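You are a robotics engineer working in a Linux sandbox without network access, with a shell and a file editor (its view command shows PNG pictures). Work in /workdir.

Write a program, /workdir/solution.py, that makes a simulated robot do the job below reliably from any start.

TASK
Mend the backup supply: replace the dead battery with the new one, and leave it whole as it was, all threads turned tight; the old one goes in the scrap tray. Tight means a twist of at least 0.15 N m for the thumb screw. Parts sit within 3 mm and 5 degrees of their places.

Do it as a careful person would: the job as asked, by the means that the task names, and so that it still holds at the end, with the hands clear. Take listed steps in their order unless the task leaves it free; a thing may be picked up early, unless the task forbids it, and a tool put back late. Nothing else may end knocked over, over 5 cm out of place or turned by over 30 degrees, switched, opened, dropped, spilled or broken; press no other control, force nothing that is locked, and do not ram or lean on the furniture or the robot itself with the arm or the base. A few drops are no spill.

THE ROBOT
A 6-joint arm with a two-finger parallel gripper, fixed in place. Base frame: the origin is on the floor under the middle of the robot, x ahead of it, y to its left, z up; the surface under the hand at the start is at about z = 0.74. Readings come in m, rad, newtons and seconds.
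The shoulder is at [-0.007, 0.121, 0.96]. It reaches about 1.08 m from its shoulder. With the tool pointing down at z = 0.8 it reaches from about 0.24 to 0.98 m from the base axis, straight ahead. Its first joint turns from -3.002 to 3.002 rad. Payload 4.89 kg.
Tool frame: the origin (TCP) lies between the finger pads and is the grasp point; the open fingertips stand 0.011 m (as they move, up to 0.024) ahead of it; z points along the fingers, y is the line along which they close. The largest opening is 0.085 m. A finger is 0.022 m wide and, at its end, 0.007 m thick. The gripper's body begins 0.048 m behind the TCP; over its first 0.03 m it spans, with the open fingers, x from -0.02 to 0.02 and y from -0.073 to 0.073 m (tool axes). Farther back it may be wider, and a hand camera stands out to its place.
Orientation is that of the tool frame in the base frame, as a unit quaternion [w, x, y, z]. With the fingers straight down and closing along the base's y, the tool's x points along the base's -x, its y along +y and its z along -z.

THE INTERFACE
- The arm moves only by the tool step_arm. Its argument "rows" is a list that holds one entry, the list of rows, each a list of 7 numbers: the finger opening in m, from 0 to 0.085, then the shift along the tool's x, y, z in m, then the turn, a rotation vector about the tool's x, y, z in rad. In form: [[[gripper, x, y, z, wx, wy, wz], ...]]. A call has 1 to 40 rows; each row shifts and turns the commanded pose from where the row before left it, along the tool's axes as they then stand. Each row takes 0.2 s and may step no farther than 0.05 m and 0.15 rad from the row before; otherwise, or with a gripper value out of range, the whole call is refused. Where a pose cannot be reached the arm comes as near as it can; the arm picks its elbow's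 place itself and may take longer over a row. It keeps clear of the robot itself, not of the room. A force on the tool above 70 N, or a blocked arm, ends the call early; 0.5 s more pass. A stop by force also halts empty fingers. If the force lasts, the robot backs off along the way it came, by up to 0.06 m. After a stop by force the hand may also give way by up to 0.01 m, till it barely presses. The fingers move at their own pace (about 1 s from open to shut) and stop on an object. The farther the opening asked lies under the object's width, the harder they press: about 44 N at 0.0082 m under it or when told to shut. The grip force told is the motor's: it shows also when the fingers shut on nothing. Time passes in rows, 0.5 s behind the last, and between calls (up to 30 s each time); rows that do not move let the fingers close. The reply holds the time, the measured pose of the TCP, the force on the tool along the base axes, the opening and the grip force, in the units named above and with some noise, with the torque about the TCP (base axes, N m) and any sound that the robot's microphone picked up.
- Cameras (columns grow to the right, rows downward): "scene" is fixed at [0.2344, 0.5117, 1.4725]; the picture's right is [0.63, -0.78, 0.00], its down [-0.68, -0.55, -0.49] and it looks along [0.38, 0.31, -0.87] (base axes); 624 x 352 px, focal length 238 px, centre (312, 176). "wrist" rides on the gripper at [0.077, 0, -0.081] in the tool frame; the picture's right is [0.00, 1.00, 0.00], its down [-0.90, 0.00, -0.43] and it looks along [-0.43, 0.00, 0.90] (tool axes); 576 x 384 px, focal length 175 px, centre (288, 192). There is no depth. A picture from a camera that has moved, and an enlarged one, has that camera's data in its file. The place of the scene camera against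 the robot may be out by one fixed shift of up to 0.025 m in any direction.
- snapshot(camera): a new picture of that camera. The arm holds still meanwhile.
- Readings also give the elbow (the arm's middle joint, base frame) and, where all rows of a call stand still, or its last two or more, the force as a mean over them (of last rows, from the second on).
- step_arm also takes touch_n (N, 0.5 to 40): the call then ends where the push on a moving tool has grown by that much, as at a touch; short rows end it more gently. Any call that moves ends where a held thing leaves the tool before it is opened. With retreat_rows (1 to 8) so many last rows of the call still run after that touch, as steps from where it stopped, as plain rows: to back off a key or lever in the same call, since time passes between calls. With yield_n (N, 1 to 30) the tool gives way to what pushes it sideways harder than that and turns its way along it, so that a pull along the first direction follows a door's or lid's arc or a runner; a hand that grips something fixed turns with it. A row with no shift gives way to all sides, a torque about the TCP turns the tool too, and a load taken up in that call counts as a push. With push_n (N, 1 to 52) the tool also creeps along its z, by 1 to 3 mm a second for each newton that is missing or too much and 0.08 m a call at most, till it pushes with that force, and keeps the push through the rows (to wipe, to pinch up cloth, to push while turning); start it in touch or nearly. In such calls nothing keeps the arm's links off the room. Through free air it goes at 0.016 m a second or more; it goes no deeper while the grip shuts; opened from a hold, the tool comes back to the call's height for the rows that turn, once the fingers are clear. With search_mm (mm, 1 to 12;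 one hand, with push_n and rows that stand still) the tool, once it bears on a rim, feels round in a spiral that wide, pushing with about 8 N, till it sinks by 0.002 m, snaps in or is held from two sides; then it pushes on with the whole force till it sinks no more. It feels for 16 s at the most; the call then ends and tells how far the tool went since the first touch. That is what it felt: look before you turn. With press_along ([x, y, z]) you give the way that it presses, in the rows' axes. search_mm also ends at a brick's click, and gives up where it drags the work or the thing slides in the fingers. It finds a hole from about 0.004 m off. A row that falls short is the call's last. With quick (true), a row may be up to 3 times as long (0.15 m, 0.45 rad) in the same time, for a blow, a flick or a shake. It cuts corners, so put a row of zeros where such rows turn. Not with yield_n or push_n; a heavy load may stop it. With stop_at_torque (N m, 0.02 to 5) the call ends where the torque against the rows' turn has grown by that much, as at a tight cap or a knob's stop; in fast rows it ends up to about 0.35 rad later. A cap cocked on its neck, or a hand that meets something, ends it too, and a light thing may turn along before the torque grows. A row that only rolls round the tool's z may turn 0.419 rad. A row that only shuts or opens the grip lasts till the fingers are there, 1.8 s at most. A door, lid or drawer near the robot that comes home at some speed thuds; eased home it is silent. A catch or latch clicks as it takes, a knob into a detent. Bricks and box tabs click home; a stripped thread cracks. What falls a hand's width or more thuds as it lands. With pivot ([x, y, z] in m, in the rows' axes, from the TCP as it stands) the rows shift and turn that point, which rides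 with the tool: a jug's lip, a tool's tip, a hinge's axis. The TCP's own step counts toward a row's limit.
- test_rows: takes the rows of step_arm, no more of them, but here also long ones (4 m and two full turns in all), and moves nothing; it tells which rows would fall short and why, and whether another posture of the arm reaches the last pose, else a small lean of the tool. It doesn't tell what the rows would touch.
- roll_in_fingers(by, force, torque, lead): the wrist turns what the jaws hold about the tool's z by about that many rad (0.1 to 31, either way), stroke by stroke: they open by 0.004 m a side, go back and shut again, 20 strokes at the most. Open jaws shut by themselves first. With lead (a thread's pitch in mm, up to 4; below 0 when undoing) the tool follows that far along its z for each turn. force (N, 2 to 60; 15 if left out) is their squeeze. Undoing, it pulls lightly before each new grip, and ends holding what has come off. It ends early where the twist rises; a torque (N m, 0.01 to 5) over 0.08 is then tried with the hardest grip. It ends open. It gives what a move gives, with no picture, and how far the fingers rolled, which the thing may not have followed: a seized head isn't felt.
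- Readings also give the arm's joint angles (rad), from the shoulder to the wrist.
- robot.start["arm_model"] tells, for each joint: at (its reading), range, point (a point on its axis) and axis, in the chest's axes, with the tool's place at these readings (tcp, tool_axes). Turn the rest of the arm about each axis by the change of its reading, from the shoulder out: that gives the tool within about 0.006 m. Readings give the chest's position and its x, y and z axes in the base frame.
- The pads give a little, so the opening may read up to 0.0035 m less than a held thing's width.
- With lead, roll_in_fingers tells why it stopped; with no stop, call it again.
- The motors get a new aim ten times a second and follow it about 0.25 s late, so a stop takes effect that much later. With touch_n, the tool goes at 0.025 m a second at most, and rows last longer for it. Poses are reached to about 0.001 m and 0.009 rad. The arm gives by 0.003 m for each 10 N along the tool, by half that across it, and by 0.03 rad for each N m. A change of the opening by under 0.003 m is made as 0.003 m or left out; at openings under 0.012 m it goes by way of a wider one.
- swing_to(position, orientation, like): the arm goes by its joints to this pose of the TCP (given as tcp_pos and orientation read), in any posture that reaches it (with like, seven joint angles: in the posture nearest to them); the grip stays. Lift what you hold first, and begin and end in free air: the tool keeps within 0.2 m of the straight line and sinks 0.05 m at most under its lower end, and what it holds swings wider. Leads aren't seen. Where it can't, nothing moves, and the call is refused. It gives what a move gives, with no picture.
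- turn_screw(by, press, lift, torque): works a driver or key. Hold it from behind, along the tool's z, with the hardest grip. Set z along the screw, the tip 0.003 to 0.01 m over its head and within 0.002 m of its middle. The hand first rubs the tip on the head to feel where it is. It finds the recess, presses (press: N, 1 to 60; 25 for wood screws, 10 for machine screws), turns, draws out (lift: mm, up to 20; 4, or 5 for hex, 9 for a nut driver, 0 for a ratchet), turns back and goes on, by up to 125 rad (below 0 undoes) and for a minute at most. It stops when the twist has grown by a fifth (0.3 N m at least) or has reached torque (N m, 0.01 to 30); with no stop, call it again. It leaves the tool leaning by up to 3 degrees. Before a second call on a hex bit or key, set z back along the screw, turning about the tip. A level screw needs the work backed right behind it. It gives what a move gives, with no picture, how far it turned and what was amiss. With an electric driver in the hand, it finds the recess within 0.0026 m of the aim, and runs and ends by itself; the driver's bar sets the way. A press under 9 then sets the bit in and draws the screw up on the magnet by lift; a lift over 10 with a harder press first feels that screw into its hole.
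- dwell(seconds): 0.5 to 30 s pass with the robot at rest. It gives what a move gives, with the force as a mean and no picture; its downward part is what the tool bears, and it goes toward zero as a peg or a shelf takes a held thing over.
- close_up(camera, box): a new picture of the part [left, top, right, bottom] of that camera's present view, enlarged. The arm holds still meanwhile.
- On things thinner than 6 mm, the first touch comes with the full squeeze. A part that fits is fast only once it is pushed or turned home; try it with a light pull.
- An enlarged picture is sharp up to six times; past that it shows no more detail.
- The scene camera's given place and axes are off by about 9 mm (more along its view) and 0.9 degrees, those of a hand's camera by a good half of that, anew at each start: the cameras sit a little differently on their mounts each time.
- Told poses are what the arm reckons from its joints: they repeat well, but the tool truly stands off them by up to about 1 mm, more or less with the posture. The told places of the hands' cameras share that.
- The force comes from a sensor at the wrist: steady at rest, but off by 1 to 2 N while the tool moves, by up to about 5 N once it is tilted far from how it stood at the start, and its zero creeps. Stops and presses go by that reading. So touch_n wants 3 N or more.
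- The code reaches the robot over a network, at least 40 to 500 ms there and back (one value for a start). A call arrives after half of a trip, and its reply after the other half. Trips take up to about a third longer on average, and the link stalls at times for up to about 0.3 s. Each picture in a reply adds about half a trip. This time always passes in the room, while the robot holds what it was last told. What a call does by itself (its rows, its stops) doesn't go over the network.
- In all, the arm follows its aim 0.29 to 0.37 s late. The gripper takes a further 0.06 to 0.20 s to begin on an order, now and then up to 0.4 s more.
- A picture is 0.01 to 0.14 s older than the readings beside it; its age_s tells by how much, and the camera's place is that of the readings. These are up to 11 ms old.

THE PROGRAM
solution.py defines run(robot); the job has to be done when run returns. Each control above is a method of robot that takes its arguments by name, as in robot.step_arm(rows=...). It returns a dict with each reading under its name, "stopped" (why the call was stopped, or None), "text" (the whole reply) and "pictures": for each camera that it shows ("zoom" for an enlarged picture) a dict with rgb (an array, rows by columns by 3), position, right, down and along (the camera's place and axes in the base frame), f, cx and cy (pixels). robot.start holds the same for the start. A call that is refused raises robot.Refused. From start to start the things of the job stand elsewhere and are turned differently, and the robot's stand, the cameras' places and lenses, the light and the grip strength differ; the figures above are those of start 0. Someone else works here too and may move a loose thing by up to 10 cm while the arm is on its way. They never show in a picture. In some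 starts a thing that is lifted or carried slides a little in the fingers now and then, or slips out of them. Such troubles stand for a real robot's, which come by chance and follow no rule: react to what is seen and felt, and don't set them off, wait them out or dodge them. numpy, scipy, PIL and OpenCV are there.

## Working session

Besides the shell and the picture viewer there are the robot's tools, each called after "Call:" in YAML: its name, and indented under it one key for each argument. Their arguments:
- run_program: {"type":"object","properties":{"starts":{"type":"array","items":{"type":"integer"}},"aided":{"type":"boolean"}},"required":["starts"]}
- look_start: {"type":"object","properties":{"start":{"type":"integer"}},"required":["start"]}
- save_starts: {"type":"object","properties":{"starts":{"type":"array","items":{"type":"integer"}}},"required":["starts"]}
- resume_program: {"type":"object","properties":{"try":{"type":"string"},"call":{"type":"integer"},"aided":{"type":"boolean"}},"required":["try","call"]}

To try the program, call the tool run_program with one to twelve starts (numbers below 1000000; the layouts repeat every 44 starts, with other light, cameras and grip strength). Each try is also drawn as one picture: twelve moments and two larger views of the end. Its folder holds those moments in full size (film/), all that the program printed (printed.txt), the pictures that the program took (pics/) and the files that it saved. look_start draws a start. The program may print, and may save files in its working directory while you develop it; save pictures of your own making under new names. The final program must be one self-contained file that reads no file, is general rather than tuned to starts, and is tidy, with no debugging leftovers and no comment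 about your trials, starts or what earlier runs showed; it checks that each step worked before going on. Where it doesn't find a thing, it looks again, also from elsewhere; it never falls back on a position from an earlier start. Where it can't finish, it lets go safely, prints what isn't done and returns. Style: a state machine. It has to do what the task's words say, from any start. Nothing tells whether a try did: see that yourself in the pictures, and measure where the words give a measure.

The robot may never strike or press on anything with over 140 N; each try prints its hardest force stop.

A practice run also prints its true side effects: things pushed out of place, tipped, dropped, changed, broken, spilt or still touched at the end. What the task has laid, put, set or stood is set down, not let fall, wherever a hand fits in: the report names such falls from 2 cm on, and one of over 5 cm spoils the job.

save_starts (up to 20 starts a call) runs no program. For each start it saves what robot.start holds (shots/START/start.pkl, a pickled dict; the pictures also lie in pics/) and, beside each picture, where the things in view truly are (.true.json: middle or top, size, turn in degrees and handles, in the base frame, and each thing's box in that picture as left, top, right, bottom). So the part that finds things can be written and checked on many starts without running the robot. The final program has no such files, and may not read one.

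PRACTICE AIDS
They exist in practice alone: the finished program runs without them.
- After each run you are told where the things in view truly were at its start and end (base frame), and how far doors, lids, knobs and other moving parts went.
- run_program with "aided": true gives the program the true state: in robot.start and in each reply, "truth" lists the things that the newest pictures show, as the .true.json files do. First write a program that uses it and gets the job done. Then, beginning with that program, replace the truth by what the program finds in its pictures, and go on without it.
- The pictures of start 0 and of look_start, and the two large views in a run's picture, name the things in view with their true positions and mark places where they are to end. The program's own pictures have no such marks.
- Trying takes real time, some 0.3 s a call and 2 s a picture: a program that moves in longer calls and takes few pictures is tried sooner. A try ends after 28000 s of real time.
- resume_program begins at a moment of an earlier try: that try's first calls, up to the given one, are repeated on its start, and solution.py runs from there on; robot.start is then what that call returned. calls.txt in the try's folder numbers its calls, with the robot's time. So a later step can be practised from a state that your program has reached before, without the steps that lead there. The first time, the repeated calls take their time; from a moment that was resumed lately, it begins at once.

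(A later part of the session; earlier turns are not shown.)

```bash
cd /workdir && cat src/d_arm.py src/e_scene.py
```

```text
# ---------------------------------------------------------------- the arm

WIDE_OPEN = 85
CLEARANCE = 15
FREE_HEIGHT = 100
PLAY = np.repeat([1.0, 0.6 * DEG], 3)


class Setback(Exception):
    """A step did not work; the state that it belongs to can be tried again."""


class Stuck(Setback):
    """A part does not come along with the fingers."""


class Missing(Setback):
    """A part is nowhere to be seen."""


class Reach:
    """Which tool poses the arm can take in the posture that it starts in."""

    def __init__(self, start, bench):
        model = start["arm_model"]
        points = 1000 * (np.array([*model["point"], model["tcp"]]) + start["chest position"])
        shoulder, elbow, wrist, tcp = points[[0, 3, 4, 7]]
        across, inward, down = np.array(model["axis"])[[1, 5, 6]]
        self.shoulder = moved(inverse(bench), shoulder)
        self.aside = (tcp - shoulder) @ across
        self.behind, self.hand = (wrist - tcp) @ inward, (tcp - wrist) @ down
        self.span = length(np.cross([elbow - shoulder, wrist - elbow], across)).sum()
        self.roll_limit = model["range"][6][1]

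    def posture(self, tools):
        """The wrist's two joints as seen from the shoulder, and the last joint's angle."""
        x, z = tools[..., :3, 0], tools[..., :3, 2]
        outer = tools[..., :3, 3] - self.hand * z - self.shoulder
        pan = (np.arctan2(outer[..., 1], outer[..., 0])
               - np.arcsin(np.clip(self.aside / length(outer[..., :2]), -1, 1)))
        across = np.stack([-np.sin(pan), np.cos(pan), 0 * pan], -1)
        inward = unit(np.cross(across, z))
        roll = np.arctan2((np.cross(inward, x) * z).sum(-1), (inward * x).sum(-1))
        return outer + self.behind * inward - self.aside * across, outer, roll

    def spare(self, tools, rise):
        """How many mm the arm is from being stretched, with the tools raised by so much."""
        return self.span - 8 - length(self.posture(tools)[0] + Z * rise)

    def allows(self, tools, rise):
        inner, outer, roll = self.posture(tools)
        lowest = np.minimum(inner[..., 2], outer[..., 2]) + self.shoulder[2]
        return ((self.spare(tools, rise) > 0) & (np.abs(roll) < self.roll_limit - 0.15)
                & (lowest > 125))

    def leaned(self, tools, pivot, rise, most):
        """Tool poses leant about a pivot by as few degrees as bring them into reach."""
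        axis = unit(np.cross(pivot - self.shoulder, Z))
        step = turn_about(pivot, axis * 2 * DEG)
        for _ in range(most // 2):
            far = self.spare(tools, rise) <= 0
            if not far.any():
                break
            tools = np.where(far[..., None, None], step @ tools, tools)
        return tools


class Arm:
    """The robot's moves in the bench frame, and what it holds."""

    def __init__(self, robot):
        self.robot, self.reading = robot, robot.start
        self.opening = WIDE_OPEN
        self.load = self.in_hand = None
        self.bench = shift(z=BOARD_ABOVE_FLOOR)
        self.reach, self.aim = Reach(robot.start, self.bench), self.pose

    def set_bench(self, bench):
        self.aim = inverse(bench) @ self.bench @ self.aim
        self.bench, self.reach = bench, Reach(self.robot.start, bench)

    @property
    def pose(self):
        rotation = Rotation.from_quat(np.roll(self.reading["orientation"], -1)).as_matrix()
        return inverse(self.bench) @ frame(rotation, np.array(self.reading["tcp_pos"]) * 1000)

    @property
    def gap(self):
        return float(np.clip(self.reading["finger_gap"] * 1000, 0, WIDE_OPEN))

    def ask(self, control, **arguments):
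        try:
            return getattr(self.robot, control)(**arguments)
        except self.robot.Refused as refusal:
            raise Setback(f"{control} was refused: {refusal}") from refusal

    def act(self, control, **arguments):
        """Make a move; tells why it was stopped, if it was.

        Rows count from the commanded pose, which is never told. aim follows it, and is
        drawn to the measured pose: gently within the arm's play, else at once.
        """
        self.reading = self.ask(control, **arguments)
        error = np.r_[(self.pose - self.aim)[:3, 3], turn_between(self.aim, self.pose)]
        self.aim = nudged(self.aim, error - 0.7 * error * (np.abs(error) < PLAY))
        return self.reading["stopped"] or ""

    def follow(self, path, step=40.0, touch=None):
        """Go straight from pose to pose in rows of step mm; tells what stopped it."""
        aims = [self.aim]
        for pose in path:
            here = aims[-1]
            change = np.r_[(pose - here)[:3, 3], turn_between(here, pose)]
            count = int(max(length(change[:3]) / step, length(change[3:]) / 0.145)) + 1
            aims += [nudged(here, change * (i + 1) / count) for i in range(count)]
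        aims.append(aims[-1])
        steps = [inverse(before) @ after for before, after in itertools.pairwise(aims)]
        rows = [np.r_[self.opening / 1000, s[:3, 3] / 1000, turn_between(np.eye(4), s)].tolist()
                for s in steps]
        guard = {"touch_n": touch} if touch else {}
        for first in range(0, len(rows), 40):
            self.aim = aims[min(first + 40, len(rows))]
            stopped = self.act("step_arm", rows=[rows[first:first + 40]], **guard)
            if stopped:
                return stopped
        return ""

    def rise(self, height, step=40.0, touch=None):
        """Go straight up, or down by a height below zero."""
        return self.follow([shift(z=height) @ self.aim], step, touch)

    def settle(self, target):
        """Take out what is left of the way to a pose in free air."""
        for _ in range(3):
            distance, angle = apart(self.pose, target)
            if distance < 1 and angle < 0.6 * DEG:
                break
            stopped = self.follow([target], 10)
            if stopped:
                return stopped
        return ""

    def set_opening(self, opening):
        self.opening = opening
        self.act("step_arm", rows=[[[opening / 1000, 0, 0, 0, 0, 0, 0]] * 3])

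    def route(self, target, ground):
        """Poses that lead to a target, high enough for hand and load to clear the ground."""
        start = self.aim
        tilt = aligning(start[:3, 2], target[:3, 2])
        roll = heading(inverse(turn(tilt) @ start) @ target)
        wrist_roll = self.reach.posture(target)[2] - self.reach.posture(start)[2]
        roll += 2 * np.pi * round((wrist_roll - roll) / (2 * np.pi))
        legs = int(max(apart(start, target)[0] / (24 if self.load else 39),
                       np.hypot(roll, length(tilt)) / 0.14)) + 1
        shares = np.linspace(0, 1, 4 * legs + 1)
        path = np.array([turn(tilt * share) @ start @ turn(Z * roll * share) for share in shares])
        path[:, :3, 3] = np.linspace(start[:3, 3], target[:3, 3], len(path)) * [1, 1, 0]
        points = [hand(round(gap)).wire for gap in (self.gap, self.gap if self.load
                                                    else self.opening)]
        if self.load:
            points.append(moved(self.in_hand, self.load.shape.wire))
        height = CLEARANCE - ground.headroom(path, np.vstack(points), 8).min()
        if not self.load:
            height = max(height, FREE_HEIGHT)
        path[:, 2, 3] = np.maximum(np.linspace(start[2, 3], target[2, 3], len(path)), height)
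        return [path[0], *path[::4], path[-1], target]

    def travel(self, target, ground):
        """Go to a pose over everything that stands on the way."""
        distance, angle = apart(self.pose, target)
        stopped = ""
        if distance > 8 or angle > 8 * DEG:
            stopped = self.follow(self.route(target, ground), 25 if self.load else 40)
        if not stopped and apart(self.pose, target)[0] < 15:
            stopped = self.settle(target)
        if stopped or apart(self.pose, target)[0] > 3:
            raise Setback(f"the hand did not get where it should: {stopped or 'out of reach'}")


# ---------------------------------------------------------------- looking

SEEN, SURE = 0.55, 0.72
STEADY = np.array([5, 5, 1, 1 * DEG, 1 * DEG, 5 * DEG])
RESTING = np.array([10, 10, 3, 1 * DEG, 1 * DEG, 10 * DEG])
LEANING = np.array([10, 10, 5, 6 * DEG, 6 * DEG, 10 * DEG])
CALIBRATION = np.array([6, 6, 10, DEG, DEG, DEG, 0.01, 20, 20, 20, 3 * DEG])
SEARCH_RADIUS = 140
SEARCH_CENTRES = list(itertools.product((-290, -100, 100, 290), (-90, 90)))


class Scene:
    """Where the parts are, as far as the wrist camera has shown."""

    def __init__(self, arm):
        self.arm = arm
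        self.wrist = View(arm.robot.start["pictures"]["wrist"])
        self.mount = inverse(arm.bench @ arm.pose) @ self.wrist.told
        self.lens = np.zeros(7)
        self.poses = {part: part.home for part in (DEAD, LINK, CLAMP, COVER, TRAY)}
        self.poses[SCREW] = TIGHT_SCREW
        self.clues = {NEW: shift(*TRAY.home[:3, 3] * (-1, 1, 1))}
        self.obstacles = []

    def placed(self, *without):
        return FIXTURES + self.obstacles + [item for part, pose in self.poses.items()
                                            if part not in without for item in part.shape.at(pose)]

    def ground(self, *without):
        return Bodies(self.placed(*without))

    def forget(self, part):
        """Keep only a clue to where a part may be."""
        self.clues[part] = self.poses.pop(part)

    def is_at(self, part, target, distance=2.0, angle=3 * DEG):
        if part not in self.poses:
            return False
        return all(np.less(part.off(self.poses[part], target), (distance, angle)))

    def picture(self, points, *subjects):
        """A close-up round some points; all known things but the subjects may hide them."""
        self.wrist.told = self.arm.bench @ self.arm.pose @ self.mount
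        size = self.wrist.size
        pixels = projected(self.wrist.projection(self.arm.bench, self.lens), points).clip(0, size)
        low, high = pixels.min(0) - 12, pixels.max(0) + 12
        half = size / 2 * np.clip(((high - low) / size).max(), 1 / 5, 1)
        middle = np.clip((low + high) / 2, half, size - half)
        reply = self.arm.ask("close_up", camera="wrist",
                             box=np.r_[middle - half, middle + half].tolist())
        view = View(reply["pictures"]["zoom"])
        view.place(self.arm.bench, self.lens)
        screens = self.placed(*subjects) + hand(round(self.arm.gap), False).at(self.arm.pose)
        if self.arm.load and self.arm.load not in subjects:
            screens += self.arm.load.shape.at(self.arm.pose @ self.arm.in_hand)
        view.screens = Bodies(screens)
        return view

    def stand_over(self, point, distance, yaw=-90 * DEG, aside=0.0, lean=0.0):
        """Bring the camera of the open hand to a distance above a point."""
        self.arm.opening = WIDE_OPEN
        tool = pointing_down(yaw, point) @ shift(*[0.2 * distance, aside, -distance]
                                                 - self.mount[:3, 3])
        tool = turn_about(point, X * lean) @ tool
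        self.arm.travel(self.arm.reach.leaned(tool, point, 10, 40), self.ground())

    def find_bench(self):
        """Put the bench frame roughly on the unit, looking about until a camera shows it."""
        arm = self.arm
        arm.set_bench(shift(z=BOARD_ABOVE_FLOOR))
        start, pictures = arm.pose, arm.robot.start["pictures"]
        for swing in (0, 0, 25, -25, 50, -50):
            if not pictures:
                arm.follow([turn(Z * swing * DEG) @ start])
                pictures = {name: arm.ask("snapshot", camera=name)["pictures"][name]
                            for name in ("wrist", "scene")}
            for name in ("wrist", "scene"):
                if self._fix_bench(pictures[name], 1050, 180):
                    return
            pictures = None
        raise Setback("the backup supply is not in sight")

    def _fix_bench(self, picture, radius, degrees):
        view = View(picture)
        view.place(self.arm.bench, self.lens)
        view.screens = Bodies(hand(round(self.arm.gap), False).at(self.arm.pose))
        places = disc((0, 0), radius, 20)
        pixels = projected(view.matrix, np.c_[places, np.zeros(len(places))])
        places = places[np.all((pixels > 0) & (pixels < view.size), 1)]
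        match = find_station(view, places, np.arange(-degrees, degrees, 4) * DEG)
        if match.quality > SEEN:
            self.arm.set_bench(self.arm.bench @ shift(*match.pose[:3, 3])
                               @ turn(Z * heading(match.pose)))
        return match.quality > SEEN

    def calibrate(self):
        """Work out the camera's true mount and the bench frame from views of the closed unit."""
        top, views = Z * 82, []
        self.stand_over(top, 240)
        if not self._fix_bench(self.arm.ask("snapshot", camera="wrist")["pictures"]["wrist"],
                               60, 12):
            raise Setback("the backup supply is not where it seemed to be")
        unit_corners = np.vstack([solid.corners for solid in CLOSED_UNIT])
        for distance, yaw, aside, lean in ((240, -90, 0, 0), (170, -180, 0, 0), (160, -90, 0, 25),
                                           (170, 0, 0, 0), (200, -90, 200, 0), (200, -90, -250, 0)):
            self.stand_over(top, distance, yaw * DEG, aside, lean * DEG)
            views.append(self.picture(GAUGE.corners if distance >= 200 else 1.15 * unit_corners))
            views[-1].screens = Bodies(hand(WIDE_OPEN, False).at(self.arm.pose))

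        def bench_at(values):
            return self.arm.bench @ shift(*values[7:10]) @ turn(Z * values[10])

        def model(values):
            return np.eye(4), [view.projection(bench_at(values), values[:7]) for view in views]

        values = adjust(GAUGE, views, model, CALIBRATION, np.geomspace(14, 0.7, 12))
        for view in views:
            view.place(bench_at(values), values[:7])
        if np.mean([quality(GAUGE, np.eye(4), view) for view in views]) < SEEN:
            raise Setback("the views of the unit do not agree")
        self.lens = values[:7]
        self.arm.set_bench(bench_at(values))

    def glance(self, part, spreads=STEADY):
        """Look from where the hand is whether a part lies as believed; if not, forget it."""
        pose = self.poses[part]
        view = self.picture(moved(pose, part.shape.corners), part)
        match = match_near(part.shape, pose, [view], spreads)
        if match.quality > SEEN:
            self.poses[part] = match.pose
        else:
            self.forget(part)
        return part in self.poses

    def examine(self, part, pose):
        """The match of a part near a pose, from two close views."""
        views = []
        for aside in (40, -40):
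            self.stand_over(pose[:3, 3], 160 + part.shape.radius / 2, aside=aside)
            views.append(self.picture(moved(pose, part.shape.corners), part))
        return match_near(part.shape, pose, views, FREE)

    def confirm(self, part):
        """Go and see whether a part still lies as believed, and find it if not."""
        if part in self.poses:
            self.stand_over(self.poses[part][:3, 3], 160 + part.shape.radius / 2)
            self.glance(part, RESTING)
        self.find(part)

    def find(self, part):
        """Search for a part whose pose isn't known: first round its clue, then everywhere."""
        if part in self.poses:
            return
        clue = self.clues[part][:2, 3]
        for centre in [clue, *sorted(SEARCH_CENTRES, key=lambda c: length(c - clue))]:
            best = Match(SEEN, None)
            for guess in self._guesses(part, np.array([*centre, 25])):
                if guess.quality > 0.8 * best.quality:
                    best = max(best, self.examine(part, guess.pose), key=lambda m: m.quality)
                if best.quality > SURE:
                    break
            if best.pose is not None:
                self.poses[part] = min(part.twins(best.pose), key=lambda pose: abs(pose[2, 1]))
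                return
        raise Missing(f"the {part.name} is not to be found")

    def _guesses(self, part, centre):
        """Matches of a part round a centre: at its clue, at rest, then leaning any way."""
        step = np.clip(part.shape.radius / 7, 4, 12)
        places, ground, views = disc(centre, SEARCH_RADIUS, step), self.ground(part), []
        area = disc(centre, SEARCH_RADIUS + part.shape.radius / 2, 20)
        for aside in (45, -45):
            self.stand_over(centre, 260, aside=aside)
            views.append(self.picture(np.c_[area, np.zeros(len(area))], part))

        def best_of(ups, spreads):
            return max((best_matches(part.shape, lying_poses(part, up, places, step, ground),
                                     views, step, spreads, count=3)[0] for up in ups),
                       key=lambda match: match.quality)

        yield match_near(part.shape, self.clues[part], views, LEANING)
        yield best_of(part.rests, RESTING)
        if part.pinches:
            yield best_of(directions(40), LEANING)

    def measure_load(self):
        """See how the held part sits in the fingers."""
        arm = self.arm
        pose = arm.pose @ arm.in_hand
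        view = self.picture(moved(pose, arm.load.shape.corners), arm.load)
        match = match_near(arm.load.shape, pose, [view], PINCHED, arm.pose[:3, :3])
        if match.quality > SEEN:
            arm.in_hand = inverse(arm.pose) @ match.pose
        return match.quality > SEEN
```

```bash
cd /workdir && cat src/f_handling.py src/g_job.py dev/debug.py
```

```text
# ---------------------------------------------------------------- planning

STEEPEST = 63 * DEG
RISE, MOST_LEAN = 90, 24
APPROACH = 32

Plan = namedtuple("Plan", "grip goal")


class Planner:
    """Chooses grips, and places to put things down."""

    def __init__(self, arm, scene):
        self.arm, self.scene = arm, scene

    def stance(self, pose, grips):
        """The tool's pose for each grip of a part, leant where it would be out of reach."""
        return self.arm.reach.leaned(pose @ grips, pose[:3, 3], RISE, MOST_LEAN)

    def costs(self, grips, pose, ground):
        """How awkward each grip is with the part at a pose; infinite where it can't be had."""
        own = np.array([grip.pose for grip in grips])
        tools = self.stance(pose, own)
        slants = slant(-tools[:, :3, 2])
        leans = length((tools - pose @ own)[:, :3, 2])
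        overhangs = ramp(np.abs(tools[:, 0] @ [100, 0, -70, 1]), 340, 440)
        costs = slants + 2 * leans + 0.2 * overhangs
        costs += 0.1 * ramp(np.abs(self.arm.reach.posture(tools)[2]), 2.4, 2.9)
        possible = (slants < STEEPEST) & self.arm.reach.allows(tools, RISE)
        gaps = np.array([(round(grip.pinch.width), grip.opening) for grip in grips])
        for shut, opening in np.unique(gaps[possible], axis=0):
            alike = possible & (gaps == (shut, opening)).all(1)
            points = np.vstack([hand(shut).wire, hand(opening).wire,
                                hand(opening).corners - Z * APPROACH])
            possible[alike] = ground.headroom(tools[alike], points, 1) > 1.2
        return np.where(possible, costs, np.inf)

    def plan(self, part, goals, failed):
        """A grip that takes a part to one of the goals, or else to a place on the way there."""
        grips, ground = part.grips, self.scene.ground(part)
        first = self.costs(grips, self.scene.poses[part], ground) + [grip.cost for grip in grips]
        for bad in failed:
            first += [0.6 * (grip.pinch is bad.pinch and grip.pose[:3, 0] @ bad.pose[:3, 0] > 0.9)
                      for grip in grips]
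        usable = np.flatnonzero(first < np.inf)
        if not len(usable):
            raise Setback(f"the fingers cannot get at the {part.name}")

        def ending(goal, some):
            fitting = [part.fits_by(grip) for grip in some] if part.is_home(goal) else True
            return np.where(fitting, self.costs(some, goal, ground), np.inf)

        totals = first[usable] + [ending(goal, [grips[i] for i in usable]) for goal in goals]
        totals += np.linspace(0, 0.1, len(goals))[:, None]
        if totals.min() == np.inf:
            last = np.min([ending(goal, grips) for goal in goals[::len(goals) // 8 + 1]], 0)
            goals = self.stopovers(part)
            between = np.array([self.costs(grips, goal, ground) for goal in goals])
            between += [grip.cost / 2 for grip in grips]
            onward = (between + last).min(1)
            onward = np.minimum(onward, 2 + (between + (between + onward[:, None]).min(0)).min(1))
            totals = (first + between)[:, usable] + onward[:, None]
        if totals.min() == np.inf:
            raise Setback(f"no grip turns the {part.name} the right way up")
        goal, grip = np.unravel_index(totals.argmin(), totals.shape)
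        return Plan(grips[usable[grip]], goals[goal])

    def free_place(self, part, footprint, wish, margin):
        """The place nearest to a wish where a footprint lies on bare board with room round it."""
        places = disc(wish, 600, 10)
        points = places[:, None] + footprint
        ground = self.scene.ground(part)
        on_board = (ground.heights(points) == 0).all(1)
        free = places[on_board & (ground.heights(points, margin) == 0).all(1)]
        if not len(free):
            raise Setback(f"there is no room to put the {part.name} down")
        return shift(*free[length(free - np.asarray(wish)[:2]).argmin()])

    def parking(self, part, wish):
        """An upright pose on the board, turned as in the unit."""
        pose = part.resting(part.rests[0], heading(part.home))
        corners = moved(pose, part.shape.corners)[:, :2]
        lines = np.linspace(corners.min(0) - 8, corners.max(0) + 8, 9)
        footprint = np.stack(np.meshgrid(*lines.T), -1).reshape(-1, 2)
        return [self.free_place(part, footprint, wish, 14) @ pose]

    def stopovers(self, part):
        """Poses in the open in which a part can be left while the grip is changed."""
        place = self.free_place(part, disc((0, 0), 40, 20), self.scene.poses[part][:3, 3], 50)
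        return [place @ part.resting(up, yaw * DEG)
                for up in part.rests for yaw in range(0, 360, 45)]

    def in_tray(self, part):
        """Upright poses on the tray's floor, the ones in the middle first."""
        offsets = sorted(itertools.product((0, -17, 17), (0, -24, 24)), key=length)
        poses = [shift(*offset, TRAY_FLOOR) @ part.resting(Z, (yaw + half) * DEG)
                 for offset in offsets for yaw in (0, -20, 20, -35, 35) for half in (0, 180)]
        return [self.scene.poses[TRAY] @ pose for pose in poses
                if np.all(np.abs(moved(pose, part.shape.corners)[:, :2]) < TRAY_INSIDE - 6)]


# ---------------------------------------------------------------- handling

# How far above its home a part first meets the unit, and the push in N that takes it home.
Fit = namedtuple("Fit", "entry push")
FITS = {DEAD: Fit(31, 12), NEW: Fit(31, 12), LINK: Fit(8, 32), CLAMP: Fit(7, 32),
        COVER: Fit(4, 10), SCREW: Fit(8, 4)}
NUDGES = [(0, 0), (0, 0), (1.3, 0), (-1.3, 0), (0, 1.3), (0, -1.3)]
GIVE = 0.3


class Handler:
    """Takes parts up and puts them down."""

    def __init__(self, arm, scene, planner):
        self.arm, self.scene, self.planner = arm, scene, planner
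        self.failed = {}
        self.grip = None

    def bring(self, part, goals, arrived, holder=None):
        """Move a part until a look shows that it has arrived; a holder is what it goes into."""
        for _ in range(6):
            self.scene.find(part)
            if arrived():
                return
            plan = self.planner.plan(part, goals(), self.failed.get(part, []))
            if self.straddle(part, plan.grip):
                origin = self.scene.poses[part]
                self.lift(part)
                if not self.put(plan.goal, holder):
                    self.put(origin)
                    raise Setback(f"the place for the {part.name} is not as it was")
        if part not in self.scene.poses or not arrived():
            raise Setback(f"the {part.name} does not come to lie as it should")

    def straddle(self, part, grip):
        """Bring the open fingers round a part, unless a last look shows it elsewhere."""
        arm, scene = self.arm, self.scene
        believed = scene.poses[part]
        self.grip, arm.opening = grip, grip.opening
        arm.travel(self.planner.stance(believed, grip.pose) @ shift(z=-APPROACH), scene.ground())
        if not (scene.glance(part) and scene.is_at(part, believed, 5, 5 * DEG)):
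            return False
        if part.is_home(believed):
            scene.poses[part] = believed
        tool = self.planner.stance(scene.poses[part], grip.pose)
        arm.settle(tool @ shift(z=-APPROACH))
        if arm.follow([tool], 3, touch=5) or arm.settle(tool):
            self.miss(part, "the fingers met something")
        return True

    def miss(self, part, reason):
        self.failed.setdefault(part, []).append(self.grip)
        self.scene.forget(part)
        raise Setback(f"{reason} at the {part.name}")

    def holding(self):
        return (abs(self.arm.gap - self.grip.pinch.width) < 3.5
                and self.arm.reading["gripper_force"] > 8)

    def lift(self, part):
        """Shut the fingers on a part and draw it straight up."""
        arm, pinch = self.arm, self.grip.pinch
        arm.set_opening(max(pinch.width - 14, 0))
        if not self.holding():
            self.miss(part, "the grip is wrong")
        in_hand = inverse(arm.pose) @ self.scene.poses.pop(part)
        axis, point = in_hand[:3, :3] @ pinch.axis, moved(in_hand, pinch.point)
        squared = shift(y=-point[1]) @ turn_about(point, aligning(axis, Y * np.sign(axis[1])))
        arm.load, arm.in_hand = part, squared @ in_hand
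        pull = 12 if part is COVER else 30
        if arm.rise(14, 2, pull) and arm.rise(10, 1, pull):
            raise Stuck(f"the {part.name} did not come along")
        self.failed.pop(part, None)

    def tool_for(self, goal):
        """The tool's pose that has the held part at a goal, its lowest point no lower."""
        arm = self.arm
        tool = self.planner.stance(goal, inverse(arm.in_hand))
        return shift(z=arm.load.foot(goal) - arm.load.foot(tool @ arm.in_hand)) @ tool

    def check_load(self):
        if not (self.holding() and self.scene.measure_load()):
            raise Setback(f"the {self.arm.load.name} is not in the fingers as it was")

    def carry_over(self, goal):
        """Take the held part to just above a goal, and see there how it sits in the fingers."""
        arm, ground = self.arm, self.scene.ground()
        height = CLEARANCE - ground.headroom(goal[None], arm.load.shape.wire, 8)[0]
        self.check_load()
        arm.travel(shift(z=height) @ self.tool_for(goal), ground)
        self.check_load()
        arm.travel(shift(z=height) @ self.tool_for(goal), ground)

    def lower(self, tool, entry, push):
        """Go down onto a tool pose, slowly from the entry on; tells how many mm are missing."""
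        arm = self.arm
        above = shift(z=entry + 4) @ tool
        if not (arm.follow([above], 4, touch=5) or arm.settle(above)):
            arm.rise(-entry - 7 - GIVE * push, 1 + entry / 30, push)
        if not self.holding():
            raise Setback(f"the {arm.load.name} has left the fingers")
        return arm.pose[2, 3] - tool[2, 3]

    def put(self, goal, holder=None):
        """Leave the held part at a goal and look at it there, unless the place has changed."""
        scene, part = self.scene, self.arm.load
        self.carry_over(goal)
        if holder:
            believed = scene.poses[holder]
            if not (scene.glance(holder) and scene.is_at(holder, believed, 4)):
                return False
        if part.is_home(goal):
            self.fit(goal)
        elif not self.set_down(goal):
            return False
        self.let_go()
        scene.glance(part, LEANING)
        return True

    def set_down(self, goal):
        """Lower the held part onto a goal; if something is in the way, note that."""
        missing = self.lower(self.tool_for(goal), 0, 7)
        if missing > 8:
            self.scene.obstacles.append((box(40, 40, (0, 1)), shift(*goal[:2, 3])))
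        return missing <= 8

    def fit(self, home):
        """Push the held part home, trying again close by where it bears on a rim."""
        arm, fit = self.arm, FITS[self.arm.load]
        for attempt, nudge in enumerate(NUDGES):
            if attempt:
                arm.rise(8, 3)
                self.check_load()
            tool = self.tool_for(shift(*nudge) @ home)
            arm.settle(shift(z=arm.aim[2, 3] - tool[2, 3]) @ tool)
            if self.lower(tool, fit.entry, fit.push) < 2.5 or "snap" in arm.reading["text"]:
                return

    def let_go(self):
        """Open the fingers and draw them back."""
        arm = self.arm
        if arm.load:
            self.scene.poses[arm.load] = arm.pose @ arm.in_hand
        arm.set_opening(self.grip.opening)
        arm.load = self.grip = None
        arm.follow([arm.aim @ shift(z=-APPROACH)], 12)

    def recover(self):
        """Get the hand empty and clear, wherever it is."""
        arm, part = self.arm, self.arm.load
        if part:
            arm.act("dwell", seconds=1)
            if self.holding():
                arm.rise(TABLE_Z - part.foot(arm.pose @ arm.in_hand), 2, touch=6)
        if self.grip:
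            self.let_go()
        if part:
            self.scene.forget(part)


# ---------------------------------------------------------------- the job

PARKING = {COVER: (-220, -80), CLAMP: (70, -105), LINK: (-40, -105), SCREW: (170, -90)}
THREAD_LEAD = 0.8
LOOSENING_TORQUE, TIGHTENING_TORQUE = 0.5, 0.3
TRIES_PER_STATE = 6


class State(enum.Enum):
    """The states in their usual order, each with what is to be done in it."""
    SURVEY = "find the supply and the new battery"
    LOOSEN_SCREW = "undo the thumb screw"
    REMOVE_COVER = "take the cover off"
    KEEP_SCREW = "see that the thumb screw is safe"
    REMOVE_CLAMP = "take the clamp off"
    REMOVE_LINK = "take the terminal link off"
    SCRAP_BATTERY = "put the dead battery in the scrap tray"
    FIT_BATTERY = "put the new battery in"
    FIT_LINK = "push the terminal link home"
    FIT_CLAMP = "push the clamp home"
    FIT_COVER = "put the cover on"
    FIT_SCREW = "set the thumb screw on its thread"
    TIGHTEN_SCREW = "tighten the thumb screw"
    INSPECT = "check the finished work"
    DONE = "nothing"


class Job:
    """The state machine. Each state's method does and checks its step, and names the next."""

    def __init__(self, robot):
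        self.arm = Arm(robot)
        self.scene = Scene(self.arm)
        self.planner = Planner(self.arm, self.scene)
        self.handler = Handler(self.arm, self.scene, self.planner)
        self.state = State.SURVEY
        self.tries = dict.fromkeys(State, 0)

    def run(self):
        while self.state is not State.DONE and self.tries[self.state] < TRIES_PER_STATE:
            self.tries[self.state] += 1
            try:
                self.state = getattr(self, self.state.name.lower())()
            except Setback as setback:
                print(f"Setback while trying to {self.state.value}: {setback}.")
                self.handler.recover()
        self.arm.rise(max(200 - self.arm.pose[2, 3], 0))
        states = list(State)
        left = [state.value for state in states[states.index(self.state):-1]]
        print(f"Not done: {'; '.join(left)}." if left else "The supply is mended.")

    def survey(self):
        self.scene.find_bench()
        self.scene.calibrate()
        self.scene.find(NEW)
        return State.LOOSEN_SCREW

    def loosen_screw(self):
        """The undone screw is left standing in the cover's hole, and goes along with it."""
        if "come off" not in self.roll_screw(-1, LOOSENING_TORQUE):
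            raise Setback("the thumb screw has not come off its thread")
        self.arm.opening = 15
        self.arm.follow([shift(z=-14) @ self.arm.aim @ turn(Z * -5 * DEG)], 1, touch=3)
        self.handler.let_go()
        self.scene.poses[SCREW] = SCREW.home
        return State.REMOVE_COVER

    def remove_cover(self):
        self.scene.confirm(TRAY)
        try:
            self.with_screw(self.park)
        except Stuck:
            self.handler.recover()
            self.scene.poses.update({COVER: COVER.home, SCREW: SCREW.home})
            return State.LOOSEN_SCREW
        return State.KEEP_SCREW

    def keep_screw(self):
        self.scene.confirm(SCREW)
        if not self.screw_rides():
            self.park(SCREW)
        return State.FIT_COVER if self.scene.is_at(NEW, NEW.home) else State.REMOVE_CLAMP

    def remove_clamp(self):
        self.park(CLAMP)
        return State.REMOVE_LINK

    def remove_link(self):
        self.park(LINK)
        return State.SCRAP_BATTERY

    def scrap_battery(self):
        self.scene.confirm(TRAY)
        self.handler.bring(DEAD, lambda: self.planner.in_tray(DEAD), self.is_scrapped, TRAY)
        return State.INSPECT if self.scene.is_at(NEW, NEW.home) else State.FIT_BATTERY

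    def fit_battery(self):
        self.fit(NEW)
        return State.FIT_LINK

    def fit_link(self):
        self.fit(LINK)
        return State.FIT_CLAMP

    def fit_clamp(self):
        self.fit(CLAMP)
        return State.FIT_COVER

    def fit_cover(self):
        self.with_screw(self.fit)
        return State.FIT_SCREW

    def fit_screw(self):
        """A screw that is nowhere to be seen may have fallen into the unit."""
        try:
            self.scene.confirm(SCREW)
        except Missing:
            return State.REMOVE_COVER
        self.fit(SCREW)
        return State.TIGHTEN_SCREW

    def tighten_screw(self):
        if "torque asked for" not in self.roll_screw(1, TIGHTENING_TORQUE):
            raise Setback("the thumb screw has not come tight")
        self.handler.let_go()
        self.scene.poses[SCREW] = TIGHT_SCREW
        return State.INSPECT

    def inspect(self):
        for part in (SCREW, COVER, TRAY, DEAD):
            self.scene.confirm(part)
        if not (self.scene.is_at(SCREW, TIGHT_SCREW, 2, 10 * DEG)
                and self.scene.is_at(COVER, COVER.home)):
            return State.LOOSEN_SCREW
        return State.DONE if self.is_scrapped() else State.SCRAP_BATTERY

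    def park(self, part):
        """Put a part down in the open on the board."""
        def is_parked():
            pose = self.scene.poses[part]
            around = self.scene.ground(part).heights(moved(pose, part.shape.wire), 14)
            return pose[2, :3] @ part.rests[0] > np.cos(10 * DEG) and around.max() <= 0

        self.handler.bring(part, lambda: self.planner.parking(part, PARKING[part]), is_parked)

    def fit(self, part):
        """Put a part in its place in the unit."""
        self.handler.bring(part, lambda: part.twins(part.home),
                           lambda: self.scene.is_at(part, part.home))
        self.scene.poses[part] = part.home

    def screw_rides(self):
        return self.scene.is_at(SCREW, self.scene.poses[COVER] @ SCREW_IN_COVER, 6, 15 * DEG)

    def with_screw(self, move):
        """Move the cover; unless the screw is known to lie elsewhere, expect it in the hole."""
        if COVER in self.scene.poses and self.screw_rides():
            self.scene.forget(SCREW)
        move(COVER)
        self.scene.poses.setdefault(SCREW, self.scene.poses[COVER] @ SCREW_IN_COVER)

    def is_scrapped(self):
        pose = inverse(self.scene.poses[TRAY]) @ self.scene.poses[DEAD]
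        inside = np.all(np.abs(moved(pose, DEAD.shape.corners)[:, :2]) < TRAY_INSIDE + 3)
        return inside and pose[2, 3] < TRAY_FLOOR + 31

    def roll_screw(self, way, torque):
        """Roll the screw in the fingers until something ends that; tells what did."""
        arm = self.arm
        self.handler.grip = grip = SCREW.grips[0]
        tool = shift(*self.scene.poses[SCREW][:3, 3]) @ turn(Z * -90 * DEG) @ grip.pose
        arm.opening = grip.opening
        arm.travel(tool @ shift(z=-APPROACH), self.scene.ground())
        if arm.follow([tool], 3, touch=5):
            raise Setback("the fingers met something at the thumb screw")
        for _ in range(6):
            arm.settle(shift(z=arm.aim[2, 3] - tool[2, 3]) @ tool)
            stopped = arm.act("roll_in_fingers", by=31 * way, lead=THREAD_LEAD * way, torque=torque)
            if stopped:
                return stopped
        return ""


def run(robot):
    Job(robot).run()


# ======== development only
import pickle, time, traceback
np.set_printoptions(precision=2, suppress=True, linewidth=200)
_D = {}
def _say(*a):
    print(*a, file=_D['txt'], flush=True)
def _v(a): return "(" + " ".join("%g" % (round(x, 1) + 0) for x in a) + ")"
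def _desc(T):
    return f"{_v(T[:3,3])} y{heading(T)/DEG:.1f} u{_v(T[2,:2 if abs(T[2,2])>.9 and T[2,2]>0 or T[2,2]<-.999 else 3]*100)}"
class _Log:
    def __init__(s, robot):
        s.robot = robot; s.start = robot.start; s.Refused = robot.Refused; s.n = 0
        s.f = open('log.pkl', 'wb'); s.put('start', {}, robot.start); s.truth = {}
    def put(s, n, k, r):
        r = dict(r); r['pictures'] = {c: dict(p, rgb=cv2.imencode('.png', np.asarray(p['rgb'], np.uint8))[1]) for c, p in r.get('pictures', {}).items()}
        j = _D.get('job')
        if j: r['state'] = dict(bench=j.arm.bench, lens=j.scene.lens, poses={p.name: T for p, T in j.scene.poses.items()}, load=j.arm.load and j.arm.load.name, in_hand=j.arm.in_hand, opening=j.arm.opening)
        pickle.dump((n, k, r), s.f); s.f.flush()
    def __getattr__(s, n):
        def call(**k):
            r = getattr(s.robot, n)(**k); s.n += 1; s.put(n, k, r)
            if r.get('pictures'): s.truth = {t['name']: t for t in r.get('truth') or []}
            if 'tcp_pos' in r:
                a = _D['job'].arm; old = a.reading; a.reading = r; T = a.pose; a.reading = old
                extra = [l[:120] for l in r['text'].split('\n') if l.split(':')[0] not in ('t', 'tcp_pos', 'orientation', 'force', 'moment', 'finger_gap', 'gripper_force', 'joint angles', 'elbow', 'chest position', 'chest axes', "joints allow a turn about the tool's z of", 'mean force')]
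                _say(f"  {s.n} {n[:4]}{len(k['rows'][0]) if 'rows' in k else ''}{'T%g' % k['touch_n'] if 'touch_n' in k else ''} t={r['t']} {_desc(T)} F{_v(a.bench[:3,:3].T@r['force'])} gap={r['finger_gap']*1000:.1f}/{r['gripper_force']}", *extra)
            return r
        return call
def _true(part):
    t = next((t for n, t in _D['log'].truth.items() if part.name in n and 'centre' in t), None)
    if not t: return ''
    B = _D['job'].arm.bench
    return f" TRUE {_v(moved(inverse(B), np.array(t['centre'])*1000))} yaw {t['yaw']-heading(B)/DEG:.1f} tilt {t.get('tilt')}"
def _hook(cls, name, after):
    f = getattr(cls, name)
    def g(*a, **k):
        t0 = time.process_time(); r = f(*a, **k); after(r, time.process_time() - t0, *a); return r
    setattr(cls, name, g)
_mn = match_near
def match_near(shape, pose, views, *a, **k):
    t0 = time.process_time(); m = _mn(shape, pose, views, *a, **k)
    part = next(p for p in (DEAD, NEW, LINK, CLAMP, COVER, SCREW, TRAY) if p.shape is shape)
    _say(f"SEE {_D['log'].n} {part.name} x{len(views)} q={m.quality:.2f} {_desc(m.pose)} d{_v(m.pose[:3,3]-pose[:3,3])} a{_v(turn_between(pose,m.pose)/DEG)} {time.process_time()-t0:.1f}s" + _true(part))
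    pickle.dump((_D['log'].n, part.name, len(views), pose, m.pose, m.quality, a), _D['see']); _D['see'].flush()
    return m
_hook(Planner, 'plan', lambda r, t, s, part, *a: _say(f"PLAN {part.name} grip {_desc(r.grip.pose)} open {r.grip.opening} goal {_desc(r.goal)} {t:.1f}s"))
_hook(Scene, 'calibrate', lambda r, t, s: _say(f"CAL lens {s.lens[:3]} {s.lens[3:6]/DEG} {s.lens[6]:.4f} bench {_desc(s.arm.bench)} {heading(s.arm.bench)/DEG:.2f}"))
for _s in State:
    if hasattr(Job, _s.name.lower()):
        def _wrap(f, name):
            def g(self):
                _say(f"STATE {name} after call {_D['log'].n}")
                if name == OPT.get('stop'): return State.DONE
                try: return f(self)
                except Setback as e:
                    _say('SETBACK', e); raise
            return g
        setattr(Job, _s.name.lower(), _wrap(getattr(Job, _s.name.lower()), _s.name))
def _begin(robot):
    _D['txt'] = open('debug.txt', 'w'); _D['see'] = open('see.pkl', 'wb')
    log = _D['log'] = _Log(robot)
    if 'resume' in OPT:
        import base64
        start, st, n = pickle.loads(base64.b64decode(OPT['resume']))
        start['pictures']['wrist']['rgb'] = np.zeros((384, 576, 3))
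        log.start = start; log.n = n
    job = _D['job'] = Job(log)
    if 'resume' in OPT:
        parts = {p.name: p for p in (DEAD, NEW, LINK, CLAMP, COVER, SCREW, TRAY)}
        job.arm.set_bench(st['bench']); job.scene.lens = st['lens']; job.arm.opening = st['opening']
        job.scene.poses = {parts[k]: parts[k].home if np.allclose(T, parts[k].home) else T for k, T in st['poses'].items()}
        job.arm.act('dwell', seconds=0.5)
    return job
def run(robot):
    job = _begin(robot)
    if 'state' in OPT: job.state = State[OPT['state']]
    job.run()
```

```bash
cd /workdir && cat dev/t.py dev/d.sh dev/show.py dev/moves.py dev/ed.py && ls runs && ls pics | head -50
```

```text
import glob,json,pickle,time,sys
from PIL import Image
for _f in sorted(glob.glob('/workdir/src/*.py')): exec(compile(open(_f).read(),_f,'exec'))
np.set_printoptions(precision=2,suppress=True,linewidth=200)
def readlog(fn):
    f=open(fn,'rb');out=[]
    while 1:
        try: n,k,r=pickle.load(f)
        except Exception: return out
        for p in r.get('pictures',{}).values(): p['rgb']=cv2.imdecode(p['rgb'],1)
        out.append((n,k,r))
def toolpose(r):
    q=list(r['orientation']);return frame(Rotation.from_quat(q[1:]+q[:1]).as_matrix(),np.array(r['tcp_pos'])*1000)
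def draw(view,items):
    im=np.clip(view.rgb,0,255).astype(np.uint8).copy()
    for (sh,T),col in zip(items,((0,255,0),(255,0,255),(0,200,255),(255,255,0))):
        for u in outline(sh,T,view,view.matrix)[2]: cv2.circle(im,tuple(int(a) for a in np.round(u*16)),16,col,-1,cv2.LINE_AA,4)
    return im
def sheet(ims,n=3,fn='/workdir/pics/m.png',size=(576,384)):
    ims=[cv2.resize(np.asarray(d,np.uint8),size,interpolation=cv2.INTER_AREA) for d in ims]
    while len(ims)%n: ims.append(ims[0]*0)
    Image.fromarray(np.vstack([np.hstack(ims[i:i+n]) for i in range(0,len(ims),n)])).save(fn)
def desc(T): return f"{np.round(T[:3,3],1)} yaw {heading(T)/DEG:.1f} up {np.round(T[2,:3],3)}"
PARTS={p.name:p for p in (DEAD,NEW,LINK,CLAMP,COVER,SCREW,TRAY)}
def logview(L,i,*without):
    n,k,r=L[i]; st=r['state']; last=next(x[2] for x in L[i::-1] if 'tcp_pos' in x[2])
    v=View(list(r['pictures'].values())[0]); v.place(st['bench'],st['lens']); v.tool=inverse(st['bench'])@toolpose(last)
    v.placed=FIXTURES+[it for nm,T in st['poses'].items() if PARTS[nm] not in without for it in PARTS[nm].shape.at(T)]
    v.screens=Bodies(v.placed+hand(round(min(85,last['finger_gap']*1000)),False).at(v.tool)); return v
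def readsee(run):
    f=open(f'/workdir/runs/{run}/see.pkl','rb');out=[]
    while 1:
        try: out.append(pickle.load(f))
        except Exception: return out
def runlog(run):
    import re
    L=readlog(f'/workdir/runs/{run}/log.pkl'); m=re.match(r'  (\d+) dwel',open(f'/workdir/runs/{run}/debug.txt').read())
    return L[:1]*(int(m[1])-1 if m else 0)+L
def label(im,t):
    im=np.ascontiguousarray(im); cv2.putText(im,t,(5,22),0,0.7,(0,0,0),4); cv2.putText(im,t,(5,22),0,0.7,(255,255,0),1); return im
def readlog(fn,upto=10**9):
    f=open(fn,'rb');out=[]
    class Lazy(dict):
        def __getitem__(s,k):
            v=dict.__getitem__(s,k); return cv2.imdecode(v,1) if k=='rgb' else v
    while len(out)<upto:
        try: n,k,r=pickle.load(f)
        except Exception: break
        r['pictures']={c:Lazy(p) for c,p in r.get('pictures',{}).items()}
        out.append((n,k,r))
    return out
def ortho(v,z,T=np.eye(4),x=(-100,100),y=(-56,56),s=8):
    X_,Y_=np.meshgrid(np.arange(x[0]*s,x[1]*s)/s,np.arange(y[1]*s,y[0]*s,-1)/s)
    px=projected(v.matrix@T,np.stack([X_,Y_,X_*0+z],-1)).astype(np.float32)
    im=(255*(np.clip(cv2.remap(v.rgb,px,None,cv2.INTER_CUBIC),0,255)/255)**.6).astype(np.uint8)
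    for a in range(x[0]//10*10,x[1],10):
        cv2.putText(im,str(a),((a-x[0])*s-10,12),0,.4,(255,255,0))
        for b in range(y[0]//10*10,y[1],10):
            cv2.drawMarker(im,((a-x[0])*s,(y[1]-b)*s),(255,255,0),0,5)
            cv2.putText(im,str(b),(0,(y[1]-b)*s),0,.4,(255,255,0))
    return im
#!/bin/bash
# d.sh run [from to] : digest of a debug log
f=/workdir/runs/$1/debug.txt
if [ -z "$2" ]; then grep -v '^  ' $f | cut -c1-190; else awk -v a=$2 -v b=$3 '{n=($1=="SEE")?$2:$1} n+0>0{c=n+0} c>=a && c<=b' $f | sed 's/the force on the tool changed by as much as was asked.*got/TOUCH/; s/the force on the tool changed by as much as was asked; the commanded pose now lies on the row.s line,\?/TOUCH/' | cut -c1-210; fi
"""show.py run:call,call ... draws the fits"""
exec(open('/workdir/dev/t.py').read())
ims=[]
for a in sys.argv[1:]:
    run,ids=a.split(':'); L=runlog(run); S={s[0]:s for s in readsee(run)}
    for i in map(int,ids.split(',')):
        s=S.get(i) or (S.get(i+2) or S.get(i+3))
        if s and (s[0]==i or s[2]==2):
            p=PARTS[s[1]]; v=logview(L,i,p); ims.append(label(draw(v,[(p.shape,s[4])]),f'{run} {i} q{quality(p.shape,s[4],v):.2f}'))
        else: ims.append(label(draw(logview(L,i),[]),f'{run} {i}'))
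sheet(ims,3 if len(ims)!=4 and len(ims)>2 else 2)
exec(open('/workdir/dev/t.py').read())
for run in sys.argv[1:]:
    f=open(f'/workdir/runs/{run}/log.pkl','rb'); i=-1; last={}
    import re
    m=re.match(r'  (\d+) dwel',open(f'/workdir/runs/{run}/debug.txt').read()); i+=int(m[1])-1 if m else 0
    while 1:
        try: n,k,r=pickle.load(f)
        except Exception: break
        i+=1
        for t in (r.get('truth') or []) if r.get('pictures') else []:
            if t['name'] in('backup supply unit','grey job board','scrap tray'):
                v=np.r_[np.array(t['centre'])*1000,t['yaw']]
                if t['name'] not in last: last[t['name']]=(v,v)
                elif np.abs(v-last[t['name']][1]).max()>.5:
                    d=v-last[t['name']][0]; print(run,i,t['name'],np.round(moved(turn(Z*45*DEG),d[:3]),1),d[3]); last[t['name']]=(last[t['name']][0],v)
def edit(fn,*pairs):
    import glob
    fn=glob.glob(f'/workdir/src/{fn}_*.py')[0] if len(fn)==1 else fn
    s=open(fn).read()
    for p in pairs:
        if len(p)==3:
            assert s.count(p[0])==1,(fn,p[0],s.count(p[0]))
            i=s.index(p[0]); j=s.index(p[1],i) if p[1] else len(s); s=s[:i]+p[2]+s[j:]
        else:
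            assert s.count(p[0])==1,(fn,p[0],s.count(p[0]))
            s=s.replace(*p)
    open(fn,'w').write(s)
002_start0
003_start0
004_start0
005_start0
006_start0
007_start0
008_start0
009_start0
010_start0
011_start0
011_start1
011_start10
011_start3
011_start7
011_start9
012_start14
013_start14
014_start0
014_start15
015_start0
015_start15
a.png
b.png
c.png
d.png
m.png
m_scene.png
m_wrist.png
```

View /workdir/runs/008_start0/pics/132_zoom.png

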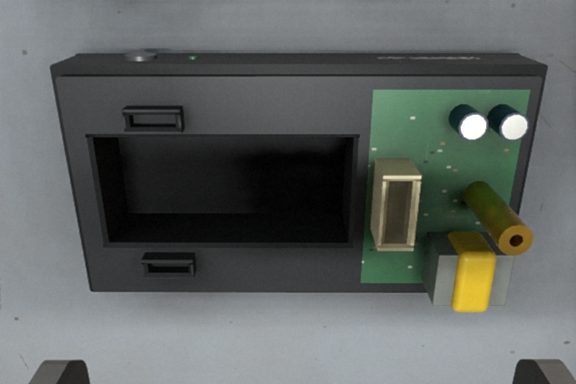

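```bash
cd /workdir && grep -E '^(SEE|STATE|CAL)' runs/015_start0/debug.txt | head -62 | sed 's/ d(.*s TRUE/ TRUE/' | cut -c1-150
```

```text
STATE SURVEY after call 0
CAL lens [-2.53 -2.2   3.69] [ 0.14 -0.2   0.13] -0.0050 bench (423.4 601.6 752) y-45.0 u(0 0) -44.99
SEE 18 new battery x2 q=0.04 (245.3 81.3 14.9) y-3.9 u(1.1 9.5) TRUE (230 15.5 29) yaw -114.0 tilt 0
SEE 22 new battery x2 q=0.73 (229.1 14.8 27.2) y-114.3 u(-0.3 1) TRUE (230 15.5 29) yaw -114.0 tilt 0
STATE LOOSEN_SCREW after call 22
STATE REMOVE_COVER after call 33
SEE 35 scrap tray x1 q=0.85 (-244.8 80 16.3) y0.1 u(-0.7 0) TRUE (-243.8 80.7 15) yaw -0.0 tilt 0
SEE 37 cover x1 q=0.89 (-0.1 -0.1 57.1) y0.1 u(-0.2 -0.8) TRUE (0.9 0 65) yaw -0.0 tilt 0
SEE 41 cover x1 q=0.81 (-0.3 0.4 70.8) y0.2 u(-0.3 0.1) TRUE (0.9 0 78) yaw -0.0 tilt 0
SEE 43 cover x1 q=0.81 (-220.6 -79.7 39.9) y0.1 u(-0.3 0.1) TRUE (-219.8 -79.2 47) yaw -0.0 tilt 0
SEE 48 cover x1 q=0.74 (-220.1 -79.5 24.9) y-0.1 u(0 -0.1) TRUE (-219.8 -79.2 32) yaw -0.0 tilt 0
STATE KEEP_SCREW after call 48
SEE 50 thumb screw x1 q=0.97 (-290.2 -79.3 59.1) y-3.3 u(0.1 0) TRUE (-289.1 -79.1 51) yaw 122.0 tilt 0
STATE REMOVE_CLAMP after call 50
SEE 52 battery clamp x1 q=0.94 (51.8 -0.5 59.5) y-89.9 u(0.3 0.1) TRUE (53.2 0 55) yaw -0.0 tilt 0
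SEE 56 battery clamp x1 q=0.79 (51.4 0 72.6) y-90.1 u(0 0.2) TRUE (51.8 0 68) yaw -0.0 tilt 0
SEE 58 battery clamp x1 q=0.64 (69.1 -105.3 36.4) y-89.9 u(0.2 0.2) TRUE (70.1 -104.7 32) yaw -0.0 tilt 0
SEE 65 battery clamp x1 q=0.80 (69.9 -104.6 22.7) y-89.8 u(0.8 0.3) TRUE (70.9 -103.9 17) yaw -0.0 tilt 0
STATE REMOVE_LINK after call 65
SEE 67 terminal link x1 q=0.98 (-23.7 0.2 66.4) y0.2 u(-0.1 -0.5) TRUE (-23.2 0 61) yaw -0.0 tilt 0
SEE 71 terminal link x1 q=0.88 (-23.4 0.3 79.4) y0.0 u(-0.1 0.2) TRUE (-23.2 0 74) yaw -0.0 tilt 0
SEE 73 terminal link x1 q=0.91 (-40.6 -104.9 27.8) y-0.0 u(-25.4 -0.2) TRUE (-41.6 -104.6 23) yaw -0.0 tilt 14
SEE 78 terminal link x1 q=0.94 (-40.2 -104.7 14.1) y-0.0 u(-25.1 -0.3) TRUE (-40.2 -104.6 9) yaw -0.0 tilt 14
STATE SCRAP_BATTERY after call 78
SEE 80 scrap tray x1 q=0.86 (-244.7 80.1 16.5) y0.0 u(-0.6 0.1) TRUE (-243.8 80.7 15) yaw -0.0 tilt 0
SEE 82 dead battery x1 q=0.83 (27.6 0 31.5) y0.1 u(-0.3 0.2) TRUE (29.2 0 34) yaw -0.0 tilt 0
SEE 86 dead battery x1 q=0.74 (27.5 0.5 44.9) y0.1 u(-0.3 0.5) TRUE (28.4 0.7 48) yaw -0.0 tilt 0
SEE 89 dead battery x1 q=0.86 (-244.2 79.5 47.6) y0.0 u(0.6 0.2) TRUE (-243.1 79.9 50) yaw -0.0 tilt 0
SEE 91 scrap tray x1 q=0.86 (-244.9 81 14.4) y0.1 u(-1.4 -1.9) TRUE (-243.8 80.7 15) yaw -0.0 tilt 0
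SEE 96 dead battery x1 q=0.93 (-244.9 80.2 30.8) y0.2 u(0.6 0) TRUE (-243.8 80.7 33) yaw -0.0 tilt 0
STATE FIT_BATTERY after call 96
SEE 98 new battery x1 q=0.87 (229 15.2 27) y-114.3 u(1.2 -0.3) TRUE (230 15.5 29) yaw -114.0 tilt 0
SEE 103 new battery x1 q=0.77 (228.3 16.4 40) y-114.3 u(1 0.3) TRUE (229.3 16.2 42) yaw -114.0 tilt 0
STATE FIT_BATTERY after call 107
SEE 111 new battery x2 q=0.15 (228 12 59.2) y-117.3 u(-9.2 -12.7) TRUE (231.4 16.9 29) yaw -117.0 tilt 0
SEE 115 new battery x2 q=0.72 (230.5 16.7 27.2) y-116.7 u(-0.3 0.8) TRUE (231.4 16.9 29) yaw -117.0 tilt 0
SEE 119 new battery x2 q=0.54 (178.3 129 73.3) y-0.5 u(3.6 -24.3 -96.9) TRUE (231.4 16.9 29) yaw -117.0 tilt 0
SEE 121 new battery x1 q=0.86 (230.4 17.1 26.9) y-116.6 u(1.1 -0.3) TRUE (231.4 16.9 29) yaw -117.0 tilt 0
SEE 126 new battery x1 q=0.80 (229.6 16.9 39.9) y-116.6 u(1 0) TRUE (230.7 16.2 42) yaw -117.0 tilt 0
SEE 128 new battery x1 q=0.76 (27.6 1.1 85) y0.1 u(-0.1 -0.1) TRUE (29.2 1.4 87) yaw -0.0 tilt 1
SEE 134 new battery x1 q=0.69 (27.4 0.5 31.8) y0.3 u(1 -0.7) TRUE (28.4 0.7 34) yaw -0.0 tilt 0
STATE FIT_LINK after call 134
SEE 136 terminal link x1 q=0.96 (-39.9 -104.6 14.1) y-0.0 u(-25.1 -0.3) TRUE (-40.2 -104.6 9) yaw -0.0 tilt 14
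SEE 140 terminal link x1 q=0.91 (-40 -105 27.9) y0.3 u(-25.3 -0.2) TRUE (-40.2 -104.6 23) yaw -0.0 tilt 14
SEE 142 terminal link x1 q=0.89 (-23.3 0.6 87.9) y-0.1 u(0.3 0.1) TRUE (-22.5 0.7 83) yaw -0.0 tilt 0
SEE 147 terminal link x1 q=0.97 (-23.5 -0.1 66.4) y0.1 u(-0.1 -0.6) TRUE (-23.2 0 61) yaw -0.0 tilt 0
STATE FIT_CLAMP after call 147
SEE 149 battery clamp x1 q=0.82 (69.8 -104.5 22.7) y-89.8 u(0.7 0.3) TRUE (70.9 -103.9 17) yaw -0.0 tilt 0
SEE 153 battery clamp x1 q=0.65 (68.9 -103.9 35.5) y-89.7 u(-0.4 0.8) TRUE (70.9 -103.9 31) yaw -0.0 tilt 2
SEE 155 battery clamp x1 q=0.75 (52.1 0.2 92.2) y-89.6 u(0.1 -0.2) TRUE (53.2 0 88) yaw -0.0 tilt 2
SEE 160 battery clamp x1 q=0.91 (52 -0.7 60) y-90.2 u(1.2 0.3) TRUE (53.2 0 55) yaw -0.0 tilt 0
SEE 162 battery clamp x1 q=0.91 (52 -0.5 60.1) y-90.2 u(1.2 0.2) TRUE (53.2 0 55) yaw -0.0 tilt 0
SEE 167 battery clamp x1 q=0.82 (51.2 0.1 72.9) y-90.2 u(-0.3 0.3) TRUE (52.5 0.7 68) yaw -0.0 tilt 1
SEE 170 battery clamp x1 q=0.79 (52.1 -0.2 92.3) y-89.7 u(-0.6 0.3) TRUE (53.2 0 88) yaw -0.0 tilt 1
SEE 175 battery clamp x1 q=0.85 (52.1 -1 59.9) y-90.2 u(0.9 0.1) TRUE (53.2 0 55) yaw -0.0 tilt 0
SEE 177 battery clamp x1 q=0.90 (52 -0.8 59.4) y-90.1 u(0.1 -0.7) TRUE (53.2 0 55) yaw -0.0 tilt 0
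SEE 182 battery clamp x1 q=0.79 (51.1 -0.6 72.7) y-90.2 u(-0.3 -0.4) TRUE (52.5 -0.7 68) yaw -0.0 tilt 1
SEE 184 battery clamp x1 q=0.78 (52 -0.2 92.7) y-90.1 u(-0.4 -0.4) TRUE (53.2 0 89) yaw -0.0 tilt 0
SEE 189 battery clamp x1 q=0.88 (52 -1.4 59.7) y-90.3 u(0.7 0.1) TRUE (52.5 -0.7 55) yaw -0.0 tilt 0
SEE 191 battery clamp x1 q=0.92 (51.9 -1.7 60.1) y-90.3 u(1 0.1) TRUE (52.5 -0.7 55) yaw -0.0 tilt 0
SEE 195 battery clamp x1 q=0.83 (51.4 -1.3 71.7) y-90.3 u(-0.1 0) TRUE (52.5 -0.7 67) yaw -0.0 tilt 0
SEE 197 battery clamp x1 q=0.78 (51.4 0.4 92.8) y-89.7 u(0.7 0) TRUE (52.5 0.7 88) yaw -0.0 tilt 1
```

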